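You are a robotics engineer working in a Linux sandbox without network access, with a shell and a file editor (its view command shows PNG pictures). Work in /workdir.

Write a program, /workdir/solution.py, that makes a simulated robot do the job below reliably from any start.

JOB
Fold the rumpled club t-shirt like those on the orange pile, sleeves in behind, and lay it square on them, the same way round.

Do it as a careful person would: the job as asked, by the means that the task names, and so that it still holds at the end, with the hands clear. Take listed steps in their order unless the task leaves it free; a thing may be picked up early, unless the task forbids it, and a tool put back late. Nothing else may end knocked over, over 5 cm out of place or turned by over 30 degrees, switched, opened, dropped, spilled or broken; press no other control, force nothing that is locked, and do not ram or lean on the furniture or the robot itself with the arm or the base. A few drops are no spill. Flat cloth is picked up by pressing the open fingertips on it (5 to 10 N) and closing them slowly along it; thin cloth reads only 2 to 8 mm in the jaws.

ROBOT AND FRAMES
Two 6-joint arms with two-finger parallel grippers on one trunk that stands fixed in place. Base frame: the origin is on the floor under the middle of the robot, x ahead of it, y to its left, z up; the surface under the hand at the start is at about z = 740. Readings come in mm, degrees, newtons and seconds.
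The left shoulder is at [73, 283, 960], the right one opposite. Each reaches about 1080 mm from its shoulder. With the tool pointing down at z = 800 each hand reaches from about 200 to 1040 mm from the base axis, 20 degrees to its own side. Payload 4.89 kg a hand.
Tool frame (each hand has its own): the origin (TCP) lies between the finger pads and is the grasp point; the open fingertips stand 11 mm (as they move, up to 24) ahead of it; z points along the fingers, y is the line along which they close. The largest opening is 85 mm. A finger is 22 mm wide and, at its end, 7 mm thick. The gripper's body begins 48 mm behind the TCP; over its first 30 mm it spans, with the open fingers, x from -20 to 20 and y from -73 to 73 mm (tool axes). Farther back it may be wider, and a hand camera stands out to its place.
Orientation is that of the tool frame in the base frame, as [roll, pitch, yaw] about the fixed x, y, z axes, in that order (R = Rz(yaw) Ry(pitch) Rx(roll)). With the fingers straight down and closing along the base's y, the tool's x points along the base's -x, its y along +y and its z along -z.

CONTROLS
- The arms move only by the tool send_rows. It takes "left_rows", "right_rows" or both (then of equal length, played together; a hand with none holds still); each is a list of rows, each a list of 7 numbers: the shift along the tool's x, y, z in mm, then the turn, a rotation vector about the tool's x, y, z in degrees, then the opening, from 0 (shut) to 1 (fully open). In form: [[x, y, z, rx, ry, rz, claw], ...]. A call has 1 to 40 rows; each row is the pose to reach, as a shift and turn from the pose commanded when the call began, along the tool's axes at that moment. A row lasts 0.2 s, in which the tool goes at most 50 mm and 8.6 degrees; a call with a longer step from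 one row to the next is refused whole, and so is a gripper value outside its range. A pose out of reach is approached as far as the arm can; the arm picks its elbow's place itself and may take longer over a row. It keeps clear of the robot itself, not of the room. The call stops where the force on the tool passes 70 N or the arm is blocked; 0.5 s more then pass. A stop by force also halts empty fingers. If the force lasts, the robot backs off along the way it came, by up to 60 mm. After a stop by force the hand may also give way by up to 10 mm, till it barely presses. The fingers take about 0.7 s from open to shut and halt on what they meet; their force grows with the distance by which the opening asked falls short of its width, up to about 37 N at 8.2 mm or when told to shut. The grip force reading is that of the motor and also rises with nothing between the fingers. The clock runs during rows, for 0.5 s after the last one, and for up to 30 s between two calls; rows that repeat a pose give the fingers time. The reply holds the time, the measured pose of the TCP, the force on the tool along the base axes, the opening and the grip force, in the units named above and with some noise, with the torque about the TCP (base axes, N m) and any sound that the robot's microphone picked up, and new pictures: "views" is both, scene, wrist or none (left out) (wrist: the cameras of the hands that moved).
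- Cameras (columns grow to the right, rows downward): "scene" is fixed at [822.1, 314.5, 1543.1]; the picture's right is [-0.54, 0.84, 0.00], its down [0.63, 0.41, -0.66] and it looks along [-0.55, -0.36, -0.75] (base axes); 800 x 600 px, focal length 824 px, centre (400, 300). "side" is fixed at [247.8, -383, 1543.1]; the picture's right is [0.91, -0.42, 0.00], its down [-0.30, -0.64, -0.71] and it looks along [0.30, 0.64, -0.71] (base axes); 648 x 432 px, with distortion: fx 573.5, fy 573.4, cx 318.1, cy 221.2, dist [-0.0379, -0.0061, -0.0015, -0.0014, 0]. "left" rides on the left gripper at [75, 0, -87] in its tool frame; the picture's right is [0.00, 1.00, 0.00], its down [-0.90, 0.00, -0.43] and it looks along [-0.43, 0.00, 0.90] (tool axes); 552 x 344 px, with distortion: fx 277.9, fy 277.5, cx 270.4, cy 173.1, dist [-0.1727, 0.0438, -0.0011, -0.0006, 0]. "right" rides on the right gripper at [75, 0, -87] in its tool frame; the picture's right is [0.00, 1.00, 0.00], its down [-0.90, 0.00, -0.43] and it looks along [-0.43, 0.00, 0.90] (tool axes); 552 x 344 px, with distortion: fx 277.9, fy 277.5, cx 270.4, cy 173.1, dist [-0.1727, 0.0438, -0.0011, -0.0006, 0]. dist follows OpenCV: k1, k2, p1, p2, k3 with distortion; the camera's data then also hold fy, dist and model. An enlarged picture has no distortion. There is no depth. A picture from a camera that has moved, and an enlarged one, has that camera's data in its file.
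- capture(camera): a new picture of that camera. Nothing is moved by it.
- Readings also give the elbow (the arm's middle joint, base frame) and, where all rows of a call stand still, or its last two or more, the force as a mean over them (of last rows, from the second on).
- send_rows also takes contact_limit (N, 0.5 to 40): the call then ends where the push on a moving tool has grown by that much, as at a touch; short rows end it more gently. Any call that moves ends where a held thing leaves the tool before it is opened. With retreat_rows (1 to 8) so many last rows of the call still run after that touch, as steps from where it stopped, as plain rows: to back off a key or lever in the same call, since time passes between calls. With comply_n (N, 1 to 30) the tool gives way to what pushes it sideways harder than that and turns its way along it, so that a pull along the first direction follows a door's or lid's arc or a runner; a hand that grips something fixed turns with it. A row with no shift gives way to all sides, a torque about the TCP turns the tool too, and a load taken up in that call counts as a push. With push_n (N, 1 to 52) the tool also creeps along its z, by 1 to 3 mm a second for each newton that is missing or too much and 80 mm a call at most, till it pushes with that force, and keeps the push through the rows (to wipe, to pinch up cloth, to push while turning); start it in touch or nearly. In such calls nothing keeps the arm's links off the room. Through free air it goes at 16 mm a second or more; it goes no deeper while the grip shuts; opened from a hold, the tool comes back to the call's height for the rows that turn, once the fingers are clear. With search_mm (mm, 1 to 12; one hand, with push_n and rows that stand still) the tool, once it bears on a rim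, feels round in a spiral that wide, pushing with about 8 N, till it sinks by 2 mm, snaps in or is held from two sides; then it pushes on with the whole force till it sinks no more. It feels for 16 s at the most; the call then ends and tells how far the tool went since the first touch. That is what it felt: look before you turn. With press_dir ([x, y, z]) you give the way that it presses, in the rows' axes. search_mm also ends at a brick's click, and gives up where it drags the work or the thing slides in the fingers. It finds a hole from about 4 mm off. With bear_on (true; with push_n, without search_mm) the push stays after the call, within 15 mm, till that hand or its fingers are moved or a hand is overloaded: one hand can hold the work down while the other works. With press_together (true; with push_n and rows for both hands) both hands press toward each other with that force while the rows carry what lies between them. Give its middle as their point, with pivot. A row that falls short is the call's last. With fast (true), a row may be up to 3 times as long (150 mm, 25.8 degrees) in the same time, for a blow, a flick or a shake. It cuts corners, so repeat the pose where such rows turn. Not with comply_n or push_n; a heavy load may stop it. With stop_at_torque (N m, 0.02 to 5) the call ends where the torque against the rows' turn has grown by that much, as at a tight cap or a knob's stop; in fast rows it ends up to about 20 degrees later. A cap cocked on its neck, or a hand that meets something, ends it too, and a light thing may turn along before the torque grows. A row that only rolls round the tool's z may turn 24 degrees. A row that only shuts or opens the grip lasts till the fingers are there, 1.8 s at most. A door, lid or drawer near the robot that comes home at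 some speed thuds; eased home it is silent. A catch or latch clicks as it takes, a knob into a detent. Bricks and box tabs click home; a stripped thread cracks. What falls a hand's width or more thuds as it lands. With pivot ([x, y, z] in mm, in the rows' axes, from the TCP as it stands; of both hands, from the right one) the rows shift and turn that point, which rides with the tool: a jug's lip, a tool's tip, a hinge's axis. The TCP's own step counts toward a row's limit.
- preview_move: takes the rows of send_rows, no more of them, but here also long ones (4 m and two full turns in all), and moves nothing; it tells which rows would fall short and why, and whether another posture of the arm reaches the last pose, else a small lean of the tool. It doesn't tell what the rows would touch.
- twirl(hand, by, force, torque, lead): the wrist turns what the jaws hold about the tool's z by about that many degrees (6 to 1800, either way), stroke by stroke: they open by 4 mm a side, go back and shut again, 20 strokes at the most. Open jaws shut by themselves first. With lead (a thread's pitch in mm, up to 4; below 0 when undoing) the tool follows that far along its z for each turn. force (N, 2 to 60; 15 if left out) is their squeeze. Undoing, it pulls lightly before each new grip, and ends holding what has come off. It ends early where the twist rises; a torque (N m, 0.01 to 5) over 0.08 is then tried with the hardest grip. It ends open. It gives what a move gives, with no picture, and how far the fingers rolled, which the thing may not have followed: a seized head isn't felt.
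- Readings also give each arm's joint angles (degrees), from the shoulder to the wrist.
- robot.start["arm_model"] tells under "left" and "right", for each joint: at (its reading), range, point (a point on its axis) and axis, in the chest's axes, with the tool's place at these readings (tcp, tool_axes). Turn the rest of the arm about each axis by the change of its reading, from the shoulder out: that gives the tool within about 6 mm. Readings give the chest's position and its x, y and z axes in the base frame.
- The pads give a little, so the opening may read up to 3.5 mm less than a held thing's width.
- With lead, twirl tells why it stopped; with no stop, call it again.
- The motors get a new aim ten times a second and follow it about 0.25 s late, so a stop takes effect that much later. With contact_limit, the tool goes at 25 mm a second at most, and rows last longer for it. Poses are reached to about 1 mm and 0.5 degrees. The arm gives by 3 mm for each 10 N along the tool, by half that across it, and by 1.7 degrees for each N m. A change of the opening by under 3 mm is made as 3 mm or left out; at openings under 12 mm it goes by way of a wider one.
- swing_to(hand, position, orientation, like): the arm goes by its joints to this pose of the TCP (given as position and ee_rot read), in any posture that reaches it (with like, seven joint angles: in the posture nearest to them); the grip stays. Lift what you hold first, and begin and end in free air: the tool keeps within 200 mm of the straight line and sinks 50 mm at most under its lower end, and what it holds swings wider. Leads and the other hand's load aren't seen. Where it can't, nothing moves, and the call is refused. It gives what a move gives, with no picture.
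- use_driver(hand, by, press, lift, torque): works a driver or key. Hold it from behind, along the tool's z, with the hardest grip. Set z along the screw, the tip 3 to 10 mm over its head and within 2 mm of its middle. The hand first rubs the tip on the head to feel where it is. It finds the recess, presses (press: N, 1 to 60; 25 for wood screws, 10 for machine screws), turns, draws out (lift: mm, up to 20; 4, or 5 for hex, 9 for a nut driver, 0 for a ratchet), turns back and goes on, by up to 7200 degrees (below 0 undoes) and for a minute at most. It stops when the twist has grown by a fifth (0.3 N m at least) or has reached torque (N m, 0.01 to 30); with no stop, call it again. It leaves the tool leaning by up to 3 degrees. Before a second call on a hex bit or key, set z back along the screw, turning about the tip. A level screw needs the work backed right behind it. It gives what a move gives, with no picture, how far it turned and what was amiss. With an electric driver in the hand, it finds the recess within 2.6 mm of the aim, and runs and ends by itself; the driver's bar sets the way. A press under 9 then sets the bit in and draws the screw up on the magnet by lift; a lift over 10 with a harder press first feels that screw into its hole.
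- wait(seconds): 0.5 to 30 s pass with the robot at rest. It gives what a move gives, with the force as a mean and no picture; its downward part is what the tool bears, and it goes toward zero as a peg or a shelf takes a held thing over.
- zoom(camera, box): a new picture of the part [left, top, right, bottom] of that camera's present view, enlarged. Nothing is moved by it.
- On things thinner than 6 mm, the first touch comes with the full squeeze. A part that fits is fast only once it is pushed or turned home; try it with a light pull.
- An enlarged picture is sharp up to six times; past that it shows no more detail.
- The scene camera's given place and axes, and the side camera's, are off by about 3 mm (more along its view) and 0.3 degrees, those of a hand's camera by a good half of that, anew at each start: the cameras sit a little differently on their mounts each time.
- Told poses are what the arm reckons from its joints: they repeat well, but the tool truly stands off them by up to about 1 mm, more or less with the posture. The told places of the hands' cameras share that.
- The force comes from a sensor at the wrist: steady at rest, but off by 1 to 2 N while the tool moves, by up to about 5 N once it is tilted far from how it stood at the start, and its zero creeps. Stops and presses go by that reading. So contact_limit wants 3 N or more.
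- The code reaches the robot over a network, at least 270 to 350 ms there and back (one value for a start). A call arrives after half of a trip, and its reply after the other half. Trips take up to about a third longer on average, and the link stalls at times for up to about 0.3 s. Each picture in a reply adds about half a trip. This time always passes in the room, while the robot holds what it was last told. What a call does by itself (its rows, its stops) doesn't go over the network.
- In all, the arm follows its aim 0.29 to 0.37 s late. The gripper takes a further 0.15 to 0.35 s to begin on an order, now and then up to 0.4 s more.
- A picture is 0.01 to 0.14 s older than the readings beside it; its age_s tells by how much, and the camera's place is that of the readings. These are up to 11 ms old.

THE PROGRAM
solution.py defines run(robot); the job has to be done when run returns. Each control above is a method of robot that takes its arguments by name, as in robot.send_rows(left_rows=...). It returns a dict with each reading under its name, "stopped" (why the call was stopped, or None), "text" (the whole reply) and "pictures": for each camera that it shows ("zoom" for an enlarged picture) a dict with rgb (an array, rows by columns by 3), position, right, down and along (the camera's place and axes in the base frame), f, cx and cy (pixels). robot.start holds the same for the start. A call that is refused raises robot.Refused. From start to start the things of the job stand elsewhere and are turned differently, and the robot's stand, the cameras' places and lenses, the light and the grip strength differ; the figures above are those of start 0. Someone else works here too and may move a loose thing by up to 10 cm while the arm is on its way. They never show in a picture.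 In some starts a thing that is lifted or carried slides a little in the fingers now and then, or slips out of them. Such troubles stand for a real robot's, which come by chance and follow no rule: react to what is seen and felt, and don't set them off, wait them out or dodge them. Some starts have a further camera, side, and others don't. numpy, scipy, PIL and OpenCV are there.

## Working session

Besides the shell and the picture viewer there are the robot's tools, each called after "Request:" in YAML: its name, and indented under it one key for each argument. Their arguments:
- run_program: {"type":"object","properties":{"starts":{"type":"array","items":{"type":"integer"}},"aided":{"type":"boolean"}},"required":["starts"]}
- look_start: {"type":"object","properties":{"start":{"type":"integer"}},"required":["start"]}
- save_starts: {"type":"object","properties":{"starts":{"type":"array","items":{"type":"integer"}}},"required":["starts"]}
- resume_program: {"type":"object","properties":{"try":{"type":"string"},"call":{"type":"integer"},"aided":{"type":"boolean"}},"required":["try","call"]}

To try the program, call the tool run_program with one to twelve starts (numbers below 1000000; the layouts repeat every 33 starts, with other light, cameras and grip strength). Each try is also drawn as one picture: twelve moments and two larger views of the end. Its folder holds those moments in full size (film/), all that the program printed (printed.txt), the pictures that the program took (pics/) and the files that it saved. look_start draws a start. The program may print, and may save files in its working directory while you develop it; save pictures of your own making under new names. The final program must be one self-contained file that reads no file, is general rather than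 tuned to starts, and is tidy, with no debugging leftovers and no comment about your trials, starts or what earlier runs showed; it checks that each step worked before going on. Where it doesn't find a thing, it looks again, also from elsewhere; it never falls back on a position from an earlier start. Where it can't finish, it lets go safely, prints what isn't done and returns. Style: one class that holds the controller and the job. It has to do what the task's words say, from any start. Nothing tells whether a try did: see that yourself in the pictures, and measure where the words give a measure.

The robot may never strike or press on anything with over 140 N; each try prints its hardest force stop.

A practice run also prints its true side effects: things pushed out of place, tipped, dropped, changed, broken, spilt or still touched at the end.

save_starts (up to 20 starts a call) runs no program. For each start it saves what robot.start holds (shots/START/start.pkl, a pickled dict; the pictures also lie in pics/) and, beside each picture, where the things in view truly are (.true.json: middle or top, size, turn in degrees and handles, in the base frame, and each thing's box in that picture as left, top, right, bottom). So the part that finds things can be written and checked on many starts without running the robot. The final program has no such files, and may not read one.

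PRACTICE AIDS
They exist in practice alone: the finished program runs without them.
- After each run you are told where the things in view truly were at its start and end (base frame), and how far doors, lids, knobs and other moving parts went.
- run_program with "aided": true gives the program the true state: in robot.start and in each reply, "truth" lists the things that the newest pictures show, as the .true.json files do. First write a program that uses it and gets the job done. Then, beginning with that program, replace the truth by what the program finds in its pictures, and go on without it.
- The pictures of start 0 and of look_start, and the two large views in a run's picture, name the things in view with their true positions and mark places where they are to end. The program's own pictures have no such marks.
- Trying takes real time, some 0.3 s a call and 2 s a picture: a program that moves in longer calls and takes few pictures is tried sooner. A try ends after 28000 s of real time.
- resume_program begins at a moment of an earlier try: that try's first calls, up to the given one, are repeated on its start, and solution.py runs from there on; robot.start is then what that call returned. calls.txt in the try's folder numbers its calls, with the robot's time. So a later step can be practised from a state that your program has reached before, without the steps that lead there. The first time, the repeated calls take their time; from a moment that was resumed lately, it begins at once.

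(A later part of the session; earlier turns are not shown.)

```bash
cd /workdir/dev; ls; wc -l main.py devtail.py mock.py; cat main.py
```

```text
arms.py
base0.py
build.sh
devtail.py
e1.py
e2.py
e3.py
e4.py
e5.py
e6.py
e7.py
fit.py
fit2.py
layouts.json
m0.txt
m1.py
m1.txt
m2.txt
main.py
main_v1.py
meas.py
mock.py
probe.pkl
probe.py
show.py
t1.py
t2.py
t3.py
t4.py
t_hem.py
tab.py
util.py
vs.py
  986 main.py
  117 devtail.py
   83 mock.py
 1186 total
"""Folds the rumpled t-shirt like those on the pile and lays it square on them.

Points and directions on the table are complex numbers, x + iy, in mm. A pose
is the array [x, y, z of the shut fingertips, yaw, lean x, lean y, opening]; the
lean is the way, and the angle in degrees, by which the hand is off the vertical.
"""
from types import SimpleNamespace

import cv2
import numpy as np
from scipy.ndimage import gaussian_filter1d, map_coordinates, maximum_filter1d
from scipy.spatial.transform import Rotation

HANDS = {"left": 1, "right": -1}
POINTING_DOWN = Rotation.from_euler("y", 180, degrees=True)
TABLE = 740.0
TRAVEL = 870.0           # height at which empty hands pass over everything
HANG = 1320.0            # height at which the shirt hangs clear of the table
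OPEN = 85.0
TIP = 24.0               # TCP to the shut fingertips
WRIST = 266.0            # shut fingertips to the wrist
WRIST_ASIDE, WRIST_AHEAD = 134.0, 100.0
UPPER_ARM, FOREARM = 425.0, 392.0
ARM_RANGE = (105.0, 798.0)
ARM_GAP = 30.0           # kept between the two arms
MOST_LEAN = 35.0
HEM, LENGTH, SPAN = 335.0, 487.0, 540.0   # the shirt when it lies flat
TIME_LIMIT = 1300.0
ROCK, ONE_HAND, HEM_TAPER, SHOULDER_TAPER = True, False, 2, 17


def turn(degrees):
    return np.exp(1j * np.radians(degrees))


def heading(direction):
    return np.degrees(np.angle(direction))


def unit(direction):
    return direction / abs(direction)


def make_pose(point, z, yaw, lean=0j, opening=0.0):
    return np.array([point.real, point.imag, z, yaw, lean.real, lean.imag, opening])


def point_of(pose):
    return pose[..., 0] + 1j * pose[..., 1]


def lean_of(pose):
    return pose[..., 4] + 1j * pose[..., 5]


class ShirtFolder:
    """The two arms' controller, the seeing, and the job.

    A step that goes wrong raises RuntimeError; the job then puts the cloth down,
    looks at it afresh and goes on from whatever state it is in.
    """

    def __init__(self, robot):
        self.robot = robot
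        self.reading = robot.start
        chest = np.array(robot.start["chest position"], float)
        self.shoulder = {h: chest + robot.start["arm_model"][h]["point"][0] for h in HANDS}
        self.opening = {h: min(OPEN, robot.start[h + "_width"]) for h in HANDS}
        self.empty_width = dict.fromkeys(HANDS, 0.0)
        self.rng = np.random.default_rng(0)
        self.lead, self.aid = HANDS     # the hand on the shirt's side, the hand on the pile's side
        self.pile = None
        self.pile_top = TABLE + 40
        self.near_edge, self.side_edge, self.wall = None, None, np.inf
        self.whereabouts = None         # middle of the shirt, as last seen or laid
        self.frame = None               # hem's middle and way to the collar, once it lay flat
        self.tries = dict.fromkeys(("toss", "hem", "flap", "stack"), 0)

    # ------------------------------------------------------------------ arms

    @staticmethod
    def tool(poses):
        """TCP positions and rotations of an array of poses."""
        zero = np.zeros(len(poses))
        rotation = (Rotation.from_rotvec(np.c_[-poses[:, 5], poses[:, 4], zero], degrees=True)
                    * Rotation.from_rotvec(np.c_[zero, zero, poses[:, 3]], degrees=True) * POINTING_DOWN)
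        return poses[:, :3] - rotation.apply([0, 0, TIP]), rotation

    def from_base(self, hand, point):
        return point - complex(*self.shoulder[hand][:2])

    def wrist_yaw(self, hand, point, yaw):
        """The yaw, give or take whole turns, that the wrist can take at this point."""
        ahead = heading(self.from_base(hand, point))
        return ahead + heading(turn(yaw - ahead))

    def pose(self, hand):
        """The hand's pose as it is read."""
        rotation = Rotation.from_euler("xyz", self.reading[hand + "_ee_rot"], degrees=True)
        up = rotation.apply([0, 0, -1])
        tip = np.array(self.reading[hand + "_position"]) - TIP * up
        lean = turn(heading(complex(*up[:2]))) * np.degrees(np.arccos(min(up[2], 1.0)))
        upright = Rotation.from_rotvec([lean.imag, -lean.real, 0], degrees=True) * rotation
        yaw = (upright * POINTING_DOWN.inv()).as_rotvec(degrees=True)[2]
        point = point_of(tip)
        return make_pose(point, tip[2], self.wrist_yaw(hand, point, yaw), lean, self.opening[hand])

    def wrist(self, hand, point, z, lean):
        """The heading of the arm's plane, and the forearm's end in that plane as out + i up."""
        angle = np.radians(abs(lean))
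        up = np.sin(angle) * turn(heading(lean))
        flange = self.from_base(hand, point) + WRIST * up
        out = np.sqrt(np.maximum(abs(flange) ** 2 - WRIST_ASIDE ** 2, 0))
        plane = flange / (out - 1j * HANDS[hand] * WRIST_ASIDE)
        tilt = np.arctan2((up * plane.conj()).real, np.cos(angle))
        height = z - self.shoulder[hand][2] + WRIST * np.cos(angle)
        return plane, out + 1j * height - WRIST_AHEAD * np.exp(-1j * tilt)

    def leaned(self, hand, poses, way=None, slack=0.0):
        """The poses, each with the least added lean that brings it in reach; else None."""
        poses = np.array(poses, float, ndmin=2)
        point = point_of(poses)[:, None]
        extra = np.array(sorted(np.arange(-90, 90.5, 0.5), key=abs))
        lean = lean_of(poses)[:, None] + extra * (unit(self.from_base(hand, point)) if way is None else way)
        lean *= MOST_LEAN / np.maximum(abs(lean), MOST_LEAN)
        wrist = self.wrist(hand, point, poses[:, 2:3], lean)[1]
        foremost = point.real + np.maximum(50, 70 + WRIST * np.radians(lean.real))
        miss = np.max([ARM_RANGE[0] - wrist.real, 170 - abs(wrist), abs(wrist) - ARM_RANGE[1],
                       foremost - self.wall], axis=0).clip(0)
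        if miss.min(axis=1).max() > slack:
            return None
        lean = lean[np.arange(len(poses)), miss.argmin(axis=1)]
        poses[:, 4], poses[:, 5] = lean.real, lean.imag
        return poses

    def links(self, hand, poses):
        """Points along the arm's links for each pose, from the shoulder to the fingertips."""
        plane, wrist = self.wrist(hand, point_of(poses), poses[:, 2], lean_of(poses))
        bend = (UPPER_ARM ** 2 + abs(wrist) ** 2 - FOREARM ** 2) / (2 * UPPER_ARM * abs(wrist))
        elbow = UPPER_ARM * unit(wrist) * np.exp(1j * np.arccos(bend.clip(-1, 1)))
        joints = []
        for joint, aside in ((0 * elbow, WRIST_ASIDE), (elbow, WRIST_ASIDE), (elbow, 7), (wrist, 7), (wrist, WRIST_ASIDE)):
            flat = plane * (joint.real - 1j * HANDS[hand] * aside)
            joints.append(self.shoulder[hand] + np.c_[flat.real, flat.imag, joint.imag])
        joints += [poses[:, :3] - self.tool(poses)[1].apply([0, 0, WRIST]), poses[:, :3]]
        return np.concatenate([np.linspace(a, b, 9, axis=1) for a, b in zip(joints, joints[1:])], axis=1)

    def gaps(self, poses):
        """The room left between the two arms at each pair of poses."""
        left, right = (self.links(hand, poses[hand]) for hand in HANDS)
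        radii = np.repeat([58, 58, 42, 42, 42, 42], 9)
        return (np.linalg.norm(left[:, :, None] - right[:, None], axis=3) - radii[:, None] - radii).min(axis=(1, 2))

    def reaches(self, paths, gap=-np.inf):
        """Whether the hands reach all poses of their paths, with that much room between the arms."""
        poses = {hand: self.leaned(hand, path) for hand, path in paths.items()}
        return all(p is not None for p in poses.values()) and (len(poses) < 2 or self.gaps(poses).min() >= gap)

    def splayed(self, poses):
        """The two hands' poses, leaned apart wherever the arms would come too near."""
        best, room = {hand: poses[hand].copy() for hand in HANDS}, self.gaps(poses)
        for angle in range(2, 32, 2):
            if room.min() >= ARM_GAP:
                break
            trial = {hand: self.leaned(hand, poses[hand] + make_pose(0j, 0, 0, 1j * side * angle), slack=np.inf)
                     for hand, side in HANDS.items()}
            gaps = self.gaps(trial)
            better = (room < ARM_GAP) & (gaps > room)
            room[better] = gaps[better]
            for hand in HANDS:
                best[hand][better] = trial[hand][better]
        if room.min() < 0:
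            raise RuntimeError("the arms would meet")
        return best

    def rows_along(self, paths, step, swing):
        """One pose a row for each hand, along straight legs through the paths' poses."""
        last = {hand: self.pose(hand) for hand in paths}
        rows = {hand: [last[hand]] for hand in paths}
        for goals in zip(*paths.values()):
            legs = {hand: self.leaned(hand, np.linspace(last[hand], goal, 41)[1:], slack=10)
                    for hand, goal in zip(paths, goals)}
            if any(leg is None for leg in legs.values()):
                raise RuntimeError("a hand cannot reach its goal")
            last = dict(zip(paths, goals))
            cost = np.full(40, 1e-6)
            for hand, leg in (self.splayed(legs) if len(legs) == 2 else legs).items():
                legs[hand] = np.vstack([rows[hand][-1], leg])
                position, rotation = self.tool(legs[hand])
                cost = np.max([cost, np.linalg.norm(np.diff(position, axis=0), axis=1) / step,
                               np.degrees((rotation[:-1].inv() * rotation[1:]).magnitude()) / swing], axis=0)
            spent = np.r_[0, np.cumsum(cost)]
            marks = np.linspace(0, spent[-1], int(np.ceil(spent[-1])) + 1)[1:]
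            for hand, leg in legs.items():
                rows[hand].extend(np.transpose([np.interp(marks, spent, column) for column in leg.T]))
        return {hand: np.array(poses[1:]) for hand, poses in rows.items()}

    def play(self, rows, **options):
        """Sends poses as rows and checks that the hands got there."""
        for first in range(0, len(next(iter(rows.values()))), 40):
            call, ends = {}, {}
            for hand, poses in rows.items():
                poses = np.array(poses[first:first + 40])
                position, rotation = self.tool(poses)
                origin, axes = self.tool(self.pose(hand)[None])
                back = axes[0].inv()
                call[hand + "_rows"] = np.c_[back.apply(position - origin), (back * rotation).as_rotvec(degrees=True),
                                             np.clip(poses[:, 6] / OPEN, 0, 1)].tolist()
                ends[hand] = poses[-1]
            self.reading = self.robot.send_rows(**call, **options)
            self.opening.update({hand: end[6] for hand, end in ends.items()})
            stopped = self.reading["stopped"]
            if stopped and "as much as was asked" in stopped:
                return
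            if stopped:
                raise RuntimeError(stopped)
            for hand, end in ends.items():
                if np.linalg.norm(self.pose(hand)[:3] - end[:3]) > (40 if "push_n" in options else 16):
                    raise RuntimeError(f"the {hand} hand fell short")

    def move(self, paths, step=46.0, **options):
        """Moves the hands together, each through its list of poses."""
        self.play(self.rows_along(paths, step, 22.0 if options.get("fast") else 7.8), **options)

    def shifted(self, hand, shift=0j, rise=0.0, opening=None):
        pose = self.pose(hand)
        pose[:3] += shift.real, shift.imag, rise
        if opening is not None:
            pose[6] = opening
        return pose

    # ----------------------------------------------------------------- grips

    def holds(self, hand):
        return self.opening[hand] == 0 and 0.3 < self.reading[hand + "_width"] - self.empty_width[hand] < 20

    def check_hold(self, hands):
        for hand in hands:
            if not self.holds(hand):
                raise RuntimeError(f"the {hand} hand holds no cloth")

    @staticmethod
    def grip(spot, sweep, width=40.0, lean=None, surface=TABLE):
        """A pinch: one finger stands at the spot, the other sweeps the cloth up to it."""
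        return SimpleNamespace(spot=spot, sweep=sweep, width=width, surface=surface,
                               lean=-3 * sweep if lean is None else lean)

    def hand_fits(self, pose):
        """Whether fingers, knuckles and camera keep clear of the pile and the wall."""
        position, rotation = self.tool(pose[None])
        finger = pose[6] / 2
        parts = position + rotation[0].apply([[x * wide + ahead, y * across, z] for x in (-1, 1) for y in (-1, 1)
                                              for wide, ahead, across, z in ((11, 0, finger + 8, 18), (14, 0, finger + 24, -20),
                                                                             (20, 0, 73, -48), (20, 80, 25, -65))])
        low = (point_of(parts[parts[:, 2] < self.pile_top + 12]) - self.pile.middle) / self.pile.axis
        on_pile = (abs(low.real) < self.pile.length / 2 + 20) & (abs(low.imag) < self.pile.width / 2 + 20)
        return parts[:, 0].max() < self.wall - 10 and (pose[2] > self.pile_top - 5 or not on_pile.any())

    def stance(self, hand, grip, camera_way=None):
        """The pose with the open fingertips pressed on the grip's place; None if there is none."""
        if camera_way is None:
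            camera_way = -1 + 0.6j * HANDS[hand]
        ahead = heading(self.from_base(hand, grip.spot))
        yaws = [self.wrist_yaw(hand, grip.spot, heading(grip.sweep) + quarter) for quarter in (90, -90)]
        yaw = min((y for y in yaws if abs(y - ahead) < 155), key=lambda y: (turn(y) / camera_way).real)
        pose = make_pose(grip.spot - grip.sweep * grip.width / 2, grip.surface, yaw, grip.lean, grip.width)
        poses = self.leaned(hand, [pose, pose + make_pose(grip.sweep * grip.width / 2, 25, 0)], 1j * grip.sweep)
        if poses is None:
            return None
        pose[4:6] = max(poses[:, 4:6], key=np.linalg.norm)
        rotation = self.tool(pose[None])[1][0]
        finger = 57.15 * np.sqrt(1 - (grip.width / 114.3 - 0.092) ** 2) - 32.4 - TIP
        tips = rotation.apply([[x, y * (grip.width / 2 + 7), finger] for x in (-11, 11) for y in (-1, 1)])
        pose[2] -= tips[:, 2].min() + 1
        return pose if self.hand_fits(pose) else None

    def stances(self, grips):
        """A stance for each hand, with the cameras turned apart; None if the hands cannot take them."""
        middle = np.mean([grip.spot for grip in grips.values()])
        apart = len(grips) == 2 and abs(grips["left"].spot - middle) < 160
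        stances = {hand: self.stance(hand, grip, grip.spot - middle if apart else None)
                   for hand, grip in grips.items()}
        if any(stance is None for stance in stances.values()):
            return None
< truncated lines 323-740 >
...ar - 280, TABLE + length - 300), (collar - 280, TABLE + length - 300),
                     (collar - 60, TABLE + length - 20)] + 4 * [(start, HANG - 40)]
            paths = self.abreast([(middle, z, 1 + 0j, 0) for middle, z in stops], half, yaws)
            if self.reaches(paths):
                self.move(paths)
                return

    def tips(self, shirt):
        """Grips across the outline's outlying tips, each with its merit."""
        line, rim = shirt.outline, self.rim(self.pile)
        corners, bend = self.corners(shirt, 16)
        for index in corners:
            out = unit(line[index] - (line[index - 16] + line[(index + 16) % len(line)]) / 2)
            spot = line[index] - 20 * out
            if abs(spot - rim).min() > 45 and spot.real > self.near_edge + 35:
                sweep = 1j * out
                yield (self.grip(spot + 26 * sweep, sweep, 52, 8 * out),
                       min(bend[index], 110) + 0.5 * abs(line[index] - line.mean()))

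    def toss(self, shirt):
        """Opens a crumpled shirt by two of its tips, or draws it out by one."""
        chance = 0.3 if self.tries["toss"] else 0.0
        self.tries["toss"] += 1
        tips = [(grip, merit * self.rng.uniform(1 - chance, 1 + chance)) for grip, merit in self.tips(shirt)]
        pairs = []
        for left, left_merit in tips:
            for right, right_merit in tips:
                across = left.spot - 26 * left.sweep - right.spot + 26 * right.sweep
                grips = {"left": left, "right": right}
                if abs(across) > 172 and unit(across).imag > 0.25 and self.stances(grips):
                    pairs.append((left_merit + right_merit + 0.5 * abs(across), grips))
        if pairs:
            self.pinch(max(pairs, key=lambda pair: pair[0])[1])
            self.hang_and_lay(410, 580, {"left": -90, "right": 90}, shake=True)
            return
        for grip, _ in sorted(tips, key=lambda tip: -tip[1]):
            for hand in (self.lead, self.aid):
                if self.stance(hand, grip) is not None:
                    self.pinch({hand: grip})
                    self.draw_out(hand)
                    return
        raise RuntimeError("no tip of the shirt is in reach")

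    def draw_out(self, hand):
        """Lays what one hand holds out in a line across the free part of the table."""
        self.whereabouts = self.place() + 170
        way = 1j * HANDS[hand]
        now = self.pose(hand)
        self.move({hand: [make_pose(point_of(now), max(now[2], TABLE + 150), now[3]),
                          make_pose(self.whereabouts - 220 * way, TABLE + 480, now[3]),
                          make_pose(self.whereabouts + 220 * way, TABLE + 25, now[3])]})
        self.let_go({hand: way})

    def spread_by_hem(self, shirt, run, turn_over=None):
        """Takes the hem's corners and lays the shirt out; turn_over tells whether its face must change."""
        self.tries["hem"] += 1
        line = shirt.outline
        ends = []
        for corner, onward in ((line[run[0]], line[run[22]]), (line[run[-1]], line[run[-23]])):
            along = unit(onward - corner)
            ends.append((corner, along, along * (-1j if ends else 1j)))
        keeps_face = dict(zip(("right", "left"), ends))
        turns_face = dict(zip(("left", "right"), ends))
        plans = [(keeps_face, False), (turns_face, False)]
        if unit(ends[1][0] - ends[0][0]).imag < 0:
            plans.reverse()
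        if turn_over is not None:
            wanted, other = (turns_face, keeps_face) if turn_over else (keeps_face, turns_face)
            plans = [(wanted, False), (other, True)]
        for corners, sideways in plans:
            grips = {hand: self.corner_grip(hand, *corner) for hand, corner in corners.items()}
            if (unit(grips["left"].spot - grips["right"].spot).imag > -0.4 and self.stances(grips)
                    and self.lay_plan(LENGTH - 20, HEM / 2 - 15, {"left": -90, "right": 90}, sideways)):
                self.pinch(grips)
                self.hang_and_lay(LENGTH - 20, HEM, shake=self.tries["hem"] > 2, rock=ROCK and not sideways,
                                  sideways=sideways)
                return True
        return False

    def corner_grip(self, hand, corner, along, inward):
        """A grip on a corner of the hem, swept from whichever side the hand can take it."""
        options = [self.grip(corner + 17 * along + 22 * inward, inward),
                   self.grip(corner + 22 * (along + inward), unit(along + inward)),
                   self.grip(corner + 22 * along + 17 * inward, along)]
        return next((grip for grip in options if self.stance(hand, grip) is not None), options[0])

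    def drag(self, shirt, way, distance):
        """Pulls the shirt along the table by the middle of its leading edge."""
        middle = point_of(np.argwhere(shirt.mask).mean(axis=0)) + shirt.view.corner
        ahead = self.edge(1j * (shirt.outline - middle) / way, 0)[0]
        self.pinch({self.lead: self.grip(middle + way * (ahead - 24), -way, 42)})
        self.move({self.lead: [self.shifted(self.lead, 10 * way, 10), self.shifted(self.lead, distance * way, 10)]}, 25)
        self.whereabouts += distance * way
        self.let_go({self.lead: way})

    # --------------------------------------------------------------- folding

    @staticmethod
    def flip(start, goal, lean, end_z, flatness=0.8, count=9):
        """Poses that turn the held cloth over like a page, onto the goal."""
        end = make_pose(goal, end_z, start[3], lean)
        angles = np.linspace(0, np.pi, count + 1)[1:]
        poses = start + np.outer((1 - np.cos(angles)) / 2, end - start)
        poses[:, 2] += flatness * abs(goal - point_of(start)) / 2 * np.sin(angles)
        poses[:, 4:6] = np.linspace(start[4:6], end[4:6], count + 1)[1:]
        poses[:, 6] = 0
        return list(poses)

    def flap(self, shirt):
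        """Grips on the hem and the sleeve of a side that still lies beyond its fold."""
        frame = self.frame
        local = (shirt.outline - frame.origin) / frame.axis
        parts = ((np.arange(28, 70, 5.0), 0, self.pile.width / 2 - HEM_TAPER),
                 (np.arange(345, 400, 5.0), 370, self.pile.width / 2 - SHOULDER_TAPER))
        for side in sorted((1, -1), key=lambda s: (1j * s * frame.axis).imag * HANDS[self.lead]):
            grips = []
            for stations, liked, fold in parts:
                out = self.edge(local if side > 0 else local.conj(), stations)
                best = (out - 0.3 * abs(stations - liked)).argmax()
                for aside in np.arange(out[best] - 20, fold + 12, -8):
                    grip = self.grip(frame.origin + frame.axis * complex(stations[best], side * aside),
                                     -1j * side * frame.axis, 36)
                    grip.goal = grip.spot + 2 * (aside - fold) * grip.sweep
                    if self.stance(self.lead, grip) is not None:
                        grips.append(grip)
                        break
            if grips:
                return grips
        return []

    def fold_flap(self, flap):
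        """Folds one side, with its sleeve, onto the shirt's back; with one hand if two cannot."""
        self.tries["flap"] += 1

        def flips(grips, starts, lean):
            return {hand: self.flip(starts[hand], grip.goal, lean * grip.sweep, TABLE + 11)
                    for hand, grip in grips.items()}

        both = dict(zip((self.lead, self.aid), flap))
        stances = self.stances(both) if len(both) == 2 and not ONE_HAND else None
        leans = [lean for lean in (30, 20, 10) if stances and self.reaches(flips(both, stances, lean), ARM_GAP)]
        for grips in [both] if leans else [{self.lead: grip} for grip in flap]:
            self.pinch(grips)
            self.move(flips(grips, {hand: self.pose(hand) for hand in grips}, max(leans, default=30)))
            self.let_go({hand: grip.sweep for hand, grip in grips.items()}, 26)

    def lies_in_frame(self, shirt):
        """Whether the middle of the shirt still lies where it was spread, back up."""
        frame = self.frame
        middle = np.arange(20, LENGTH - 50, 10.0)[:, None] + 1j * np.arange(-70, 71, 10.0)
        along = ((shirt.outline - frame.origin) / frame.axis).real
        return (shirt.logo is None and along.min() > -30 and along.max() < frame.length + 30
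                and self.sample(shirt.view, shirt.mask, frame.origin + frame.axis * middle).mean() > 0.97)

    def fold_in_half(self, shirt, strip):
        """Turns the collar's half of the strip over onto the hem's half."""
        local = (shirt.outline - strip.middle) / strip.axis
        hem, collar = -strip.length / 2, local.real.max()
        grips, goals = {}, {}
        for hand, side in HANDS.items():
            aside = side * np.sign(strip.axis.real) * 77
            spot = self.edge(1j * local, -aside)[0] - 33
            grips[hand] = self.grip(strip.middle + strip.axis * complex(spot, aside), -strip.axis, 50)
            goals[hand] = strip.middle + strip.axis * complex(hem + collar - spot - 12, aside)
        self.pinch(grips)
        pull = 0j
        while not self.reaches({hand: [make_pose(goal + pull, TABLE + 60, 0)] for hand, goal in goals.items()}):
            pull += 10 * strip.axis
            if abs(pull) > 240:
                raise RuntimeError("the hem is out of reach")
        if pull:
            self.move({hand: [self.shifted(hand, 10 * strip.axis, 14), self.shifted(hand, pull, 14)] for hand in HANDS}, 25)
        self.move({hand: self.flip(self.pose(hand), goals[hand] + pull, -10 * strip.axis, TABLE + 22, 0.6, 18)
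                   for hand in HANDS})
        self.check_hold(HANDS)
        self.whereabouts = strip.middle + pull - strip.axis * strip.length / 4
        self.let_go(dict.fromkeys(HANDS, -strip.axis))

    def stack(self, packet, surface=TABLE):
        """Takes the folded shirt by its crease and lays it on the pile."""
        self.tries["stack"] += 1
        held = 30 - packet.length / 2
        self.pinch({hand: self.grip(packet.middle + packet.axis * complex(held, (packet.width / 2 - 19) * side), packet.axis, 52,
                                    surface=surface) for hand, side in HANDS.items()})
        middle, way, half, yaws = self.held_pair()
        pile, top, hang = self.pile, self.pile_top, packet.length
        off = (middle - packet.middle) / packet.axis
        ahead = pile.axis * way / packet.axis

        def over_pile(along, height):
            return pile.middle + pile.axis * complex(along - 7, off.imag), top + height, ahead, -6

        for forward in range(140, -160, -20):
            peel = [(middle + 0.4 * forward * way, surface + 90, way, -6), (middle + forward * way, surface + 210, way, -6),
                    (middle + forward * way, top + hang + 30, way, -6)]
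            if self.reaches(self.abreast(peel, half, yaws)):
                break
        self.move(self.abreast(peel + 3 * [over_pile(hang / 2 + 18, hang + 30)], half, yaws), 35)
        self.check_hold(HANDS)
        self.move(self.abreast([over_pile(hang / 2 + 3, hang - 19), over_pile(held + 12, 30), over_pile(held - 6, 13)],
                               half, yaws), 25)
        self.let_go(dict.fromkeys(HANDS, -0.3 * pile.axis), 42)

    # --------------------------------------------------------------- the job

    def advance(self):
        """Looks at the shirt and takes the next step; returns True when the job is done."""
        shirt = self.look()
        if shirt is None:
            raise RuntimeError("the shirt is not in view")
        packet = self.frame and self.as_packet(shirt)
        if packet:
            self.stack(packet)
            return self.check_stack()
        if self.frame and self.lies_in_frame(shirt):
            flap = self.flap(shirt)
            if flap and self.tries["flap"] < 7:
                self.fold_flap(flap)
                return False
            self.fold_in_half(shirt, self.fit_box(shirt.outline, self.frame.axis))
            return False
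        self.frame = None
        bodies = filter(None, (self.body(shirt, run) for run in self.straight_edges(shirt)))
        body = min(bodies, key=lambda found: found.flaw, default=None)
        to_edge = shirt.outline.real.min() - self.near_edge
        if (body and body.flaw < 1 + 0.2 * max(0, self.tries["hem"] - 2) and shirt.logo is None
                and body.axis.real < -0.9 and to_edge > 8):
            self.frame, self.tries["flap"] = body, 0
            self.fold_flap(self.flap(shirt))
        elif to_edge < 28:
            overhang = LENGTH - body.length if body else 60
            self.drag(shirt, -body.axis if body and body.axis.real < -0.9 else 1 + 0j, 42 - to_edge + max(0, overhang))
        else:
            spread = body and body.length > 0.85 * LENGTH
            hem = body.run if spread else self.stitched_edge(shirt)
            if hem is None or not self.spread_by_hem(shirt, hem, shirt.logo is not None if spread else None):
                self.toss(shirt)
        return False

    def check_stack(self):
        self.move({self.aid: [self.viewpoint(self.aid, self.pile.middle, 1130)], self.lead: [self.parked(self.lead)]})
        return self.see_pile(self.aid, self.pile.middle)

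    def put_down(self):
        """Lowers whatever the hands still hold, opens them and lifts them clear."""
        holding = [hand for hand in HANDS if self.holds(hand) and self.pose(hand)[2] > TABLE + 80]
        if len(holding) == 1:
            other = next(hand for hand in HANDS if hand not in holding)
            self.move({other: [self.shifted(other, 0j, 60, 40), self.parked(other)]})
            self.draw_out(holding[0])
            return
        if holding:
            _, _, half, yaws = self.held_pair()
            self.whereabouts = self.place() + 150
            self.move(self.abreast([(self.whereabouts - 100, TABLE + 350, 1 + 0j, 0),
                                    (self.whereabouts + 100, TABLE + 40, 1 + 0j, 0)], half, yaws))
        self.let_go(dict.fromkeys(HANDS, 0j), 45)

    def work(self):
        troubles = (RuntimeError, self.robot.Refused)
        try:
            self.survey()
        except troubles as trouble:
            print(f"Not done, nothing was touched: {trouble}.")
            return
        last_trouble = "time ran out"
        while self.reading["t"] < TIME_LIMIT:
            try:
                if self.advance():
                    print("The shirt lies folded on the pile.")
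                    return
            except troubles as trouble:
                last_trouble = trouble
                self.recover(trouble)
        print(f"Not done: the shirt is not folded neatly on the pile ({last_trouble}).")

    def recover(self, trouble):
        try:
            self.put_down()
        except (RuntimeError, self.robot.Refused):
            self.let_go(dict.fromkeys(HANDS, 0j), 45)


def run(robot):
    ShirtFolder(robot).work()
```

```bash
cd /workdir/dev; cat devtail.py; cat build.sh; cat mock.py
```

```text
class Dev(ShirtFolder):
    def __init__(self, robot):
        super().__init__(robot)
        self.logf = open("log.txt", "w")
        self.n = 0
        self.truth = {}
        self.events = []
        outer = self

        class Wrap:
            Refused = robot.Refused
            start = robot.start

            def send_rows(s, **k):
                outer.calls += 1
                return robot.send_rows(**k)

            def zoom(s, **k):
                outer.calls += 1
                r = robot.zoom(**k)
                tr = r.get("truth")
                if tr:
                    things = tr["things"] if isinstance(tr, dict) else tr
                    outer.truth = things
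                return r
        self.calls = 0
        self.robot = Wrap()

    def log(self, *a):
        print(f"[{self.calls} {self.reading['t']:.0f}]", *a, file=self.logf, flush=True)

    def ev(self, *a):
        self.events.append(" ".join(map(str, a)))
        self.log("EVENT", *a)

    def play(self, rows, **options):
        try:
            super().play(rows, **options)
        finally:
            r = self.reading
            self.log("  play", len(next(iter(rows.values()))), options or "", r.get("stopped") or "",
                     *[f"| {h[0]} {np.round(self.pose(h)[:6]).astype(int).tolist()} w{r[h + '_width']:.1f} g{r[h + '_gripper_force']:.0f} F{np.round(r[h + '_force']).astype(int).tolist()}" for h in rows])

    def keep(self, view, tag):
        import pickle
        self.n += 1
        cv2.imwrite(f"v{self.n:02d}_{tag}.png", view.image[..., ::-1])
        pickle.dump(dict(corner=view.corner, eye=view.eye, seen=np.packbits(view.seen), shape=view.seen.shape, truth=self.truth,
                         pile=self.pile, frame=self.frame, near=self.near_edge, top=self.pile_top), open(f"v{self.n:02d}_{tag}.pkl", "wb"))

    def chart(self, hand, middle, z, region=None, half=520):
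        self.last_view = super().chart(hand, middle, z, region, half)
        return self.last_view

    def brief(self):
        return [{k: v for k, v in t.items() if k not in ("box", "corners", "size", "tilt")} for t in self.truth]

    def see_pile(self, hand, middle):
        box = super().see_pile(hand, middle)
        self.log("pile", box and (np.round(box.middle, 1), round(heading(box.axis), 1), round(box.length), round(box.width), round(box.sticks_out), np.round(box.logo)), round(self.pile_top, 1),
                 [(t["centre"], t.get("yaw")) for t in self.truth if t["name"].startswith("folded")])
        return box

    def measure_pile(self, middle):
        ok = super().measure_pile(middle)
        self.keep(self.last_view, "pile")
        return ok

    def look(self):
        shirt = super().look()
        self.keep(self.last_view, "shirt")
        self.log("LOOK", self.n, shirt and (shirt.area, shirt.whole, shirt.logo), [t for t in self.brief() if not t["name"].startswith("folded")])
        if shirt:
            bodies = [b for b in (self.body(shirt, run) for run in self.straight_edges(shirt)) if b]
            b = min(bodies, key=lambda b: b.flaw, default=None)
            self.log("  body", b and (round(b.flaw, 2), round(b.length), round(heading(b.axis))), "packet", self.as_packet(shirt))
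        return shirt

    def check_stack(self):
        r = super().check_stack()
        self.keep(self.last_view, "end")
        self.log("END", r, self.brief())
        return True

    def recover(self, trouble):
        self.ev("TROUBLE", trouble)
        super().recover(trouble)

    def advance(self):
        if len(self.events) >= MOST_EVENTS or sum(e.startswith("TROUBLE") for e in self.events) > 2:
            self.look()
            raise KeyboardInterrupt
        return super().advance()


def traced(name):
    def method(self, *a, **k):
        self.ev(name, *([k] if k else []))
        return getattr(ShirtFolder, name)(self, *a, **k)
    setattr(Dev, name, method)


for _name in ("toss", "spread_by_hem", "drag", "fold_flap", "fold_in_half", "stack"):
    traced(_name)
MOST_EVENTS = 10


def run(robot):
    d = Dev(robot)
    try:
        d.work()
    except KeyboardInterrupt:
        pass
    finally:
        print(d.events, d.near_edge, d.side_edge)
#!/bin/bash
cat main.py devtail.py $1 > ../solution.py
import sys,traceback
from util import *
from main import *
import main
LAY=json.load(open('layouts.json'))
NEAR={2:360,8:260,11:260,19:260,4:310,17:310,18:360,15:460}
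FLAT=np.array([167j,287+177j,290+225j,392+268j,445+147j,487+56j,474,487-56j,445-147j,392-268j,290-225j,287-177j,-167j])
HEAP=np.array([445+110j,425+85j,430+20j,430-50j,470-108j,500-80j,560-85j,604-62j,590-20j,570+40j,520+85j,475+80j])-(500-5j)
class Mock:
    class Refused(Exception): pass
    def __init__(s,k):
        s.start=pickle.load(open(f'../shots/{k}/start.pkl','rb')); L=LAY[str(k)]; s.k=k
        s.near=NEAR.get(k,210); s.left=L['left']; s.pile=complex(*L['pile']); s.pa=turn(L['yaw']+90)
        s.poly=HEAP+complex(*L['heap']); s.logo=None; s.t=0; s.stitch=None
        s.p={h:np.array(s.start[h+'_position'],float) for h in HANDS}; s.R={h:Rotation.from_euler('xyz',s.start[h+'_ee_rot'],degrees=True) for h in HANDS}
        s.c={h:1. for h in HANDS}; s.nz=0; s.awake=0; s.maxlean=0
    def send_rows(s,contact_limit=None,push_n=None,fast=False,**rows):
        stopped=None; out={}
        for key,rs in rows.items():
            h=key[:-5]; rs=np.array(rs); assert len(rs)<=40
            if contact_limit: rs=rs[:1]*[.3,.3,.3,0,0,0,1]; stopped='touch'
            full=np.vstack([np.zeros(7),rs]); m=3 if fast else 1
            d=np.linalg.norm(np.diff(full[:,:3],axis=0),axis=1).max(); Q=Rotation.from_rotvec(full[:,3:6],degrees=True)
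            a=np.degrees((Q[:-1].inv()*Q[1:]).magnitude()).max()
            assert d<=50*m and a<=8.6*m,(d,a)
            RR=s.R[h]*Q; PP=s.p[h]+s.R[h].apply(full[:,:3])
            cam=(PP+RR.apply([95,0,-80]))[:,2].min()
            if cam<790: print('   camera low',h,round(cam),np.round(PP[-1]))
            s.maxlean=max(s.maxlean,np.degrees(np.arccos(-RR.apply([0,0,1])[:,2].min().clip(-1,1))),np.degrees(np.arccos(-RR.apply([0,0,1])[:,2].max().clip(-1,1))))
            s.p[h]=PP[-1]; s.R[h]=RR[-1]; s.c[h]=rs[-1,6]; n=len(rs)
        s.t+=n*.2+1
        if any(s.c[h]==0 or s.p[h][2]<880 for h in HANDS): s.awake+=n*.2+1
        for h in HANDS:
            out.update({h+'_position':s.p[h].tolist(),h+'_ee_rot':s.R[h].as_euler('xyz',degrees=True).tolist(),h+'_width':max(s.c[h]*85,2 if s.t>3 else 0),h+'_gripper_force':30,h+'_force':[0,0,0]})
        return dict(out,t=s.t,stopped=stopped)
    def zoom(s,camera,box):
        s.nz+=1; s.t+=.5
        R=s.R[camera]; eye=s.p[camera]+R.apply([75,0,-87]); ax=R.apply([[0,1,0],[-.903,0,-.43],[-.43,0,.903]])
        k=552/(box[2]-box[0]); f=270*k; cx=(270-box[0])*k; cy=(173-box[1])*k
        assert box[0]>=0 and box[1]>=0 and box[2]<=552 and box[3]<=344
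        def px(pts,z):
            q=(np.c_[pts.real,pts.imag,np.full(len(pts),z)]-eye)@ax.T; q[:,2]=np.maximum(q[:,2],20)
            return np.round(np.c_[f*q[:,0]/q[:,2]+cx,f*q[:,1]/q[:,2]+cy]*16).astype(np.int32)
        im=np.full((347,552,3),(100,92,80),np.uint8); fill=lambda p,z,c:cv2.fillPoly(im,[px(p,z)],c,cv2.LINE_AA,4)
        sq=np.array([1+1j,-1+1j,-1-1j,1-1j]); rect=lambda a,b:sq.real*a+1j*sq.imag*b
        fill(complex(s.near+360,s.left-700)+rect(360,700),740,(180,176,170))
        if s.poly is not None: fill(s.poly,746,(170,78,25))
        if s.logo is not None: fill(s.logo+rect(30,30),750,(220,220,210))
        if s.stitch is not None: cv2.polylines(im,[px(s.stitch,746)],False,(130,55,20),3,cv2.LINE_AA,4)
        fill(s.pile+s.pa*rect(115,102),781,(170,78,25)); fill(s.pile+s.pa*(rect(35,55)-60),781,(220,220,210))
        return {'pictures':{'zoom':dict(rgb=im,position=eye,right=ax[0],down=ax[1],along=ax[2],f=f,cx=cx,cy=cy)}}
class D(ShirtFolder):
    def ev(s,*a): s.events.append(' '.join(map(str,a)))
    def hang_and_lay(s,length,widest,yaws=None,**k):
        super().hang_and_lay(length,widest,yaws,**k); m=s.robot; e=s.whereabouts+length/2+20
        if yaws: m.poly=e-np.array([0+130j,180+190j,370+190j,380-140j,250-200j,0-130j]); m.logo=None; m.stitch=e-np.array([356+190j,366-140j]); s.ev('toss',round(e.real))
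        else: m.poly=e-FLAT; m.stitch=None; s.ev('hem',round(e.real))
    def drag(s,shirt,way,distance):
        super().drag(shirt,way,distance); m=s.robot; m.poly=m.poly+way*distance; s.ev('drag',round(distance))
        if m.stitch is not None: m.stitch=m.stitch+way*distance
    def pinch(s,g): super().pinch(g); s.g=getattr(s,'g',[])+list(g.items())
    def fold_flap(s,flap):
        s.g=[]; super().fold_flap(flap); m=s.robot; l=(m.poly-s.frame.origin)/s.frame.axis
        for _,g in s.g:
            q=(g.spot-s.frame.origin)/s.frame.axis
            sel=(np.sign(l.imag)==np.sign(q.imag))&((l.real>200)==(q.real>200)); l[sel]=l[sel].real+1j*l[sel].imag.clip(-98,98)
        m.poly=s.frame.origin+s.frame.axis*l; s.ev('flap',''.join(h[0] for h,_ in s.g))
    def fold_in_half(s,shirt,strip):
        super().fold_in_half(shirt,strip); m=s.robot; s.ev('half',round(s.whereabouts.real))
        m.poly=s.whereabouts+strip.axis*np.array([122+107j,-122+107j,-122-107j,122-107j]); m.logo=s.whereabouts+strip.axis*60
    def stack(s,p,**k):
        super().stack(p,**k); s.robot.poly=s.robot.logo=None; s.ev('stack')
    def splayed(s,p):
        r=super().splayed(p); s.mg=min(getattr(s,'mg',999),s.gaps(r).min()); return r
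    def recover(s,t):
        s.ev('TROUBLE',t); s.n=getattr(s,'n',0)+1
        if s.n>1: traceback.print_exc(limit=-3); raise KeyboardInterrupt
        super().recover(t)
for k in map(int,sys.argv[1:]):
    m=Mock(k); d=D(m); d.events=[]
    try: d.work()
    except KeyboardInterrupt: pass
    print(k,'near',round(d.near_edge),m.near,'wall',round(d.wall),'side',round(d.side_edge),m.left,'top',round(d.pile_top),'place',np.round(d.place()),'t',round(m.t),'awake',round(m.awake),'zooms',m.nz,'gap',round(d.mg),'lean',round(m.maxlean),d.events,flush=True)
```

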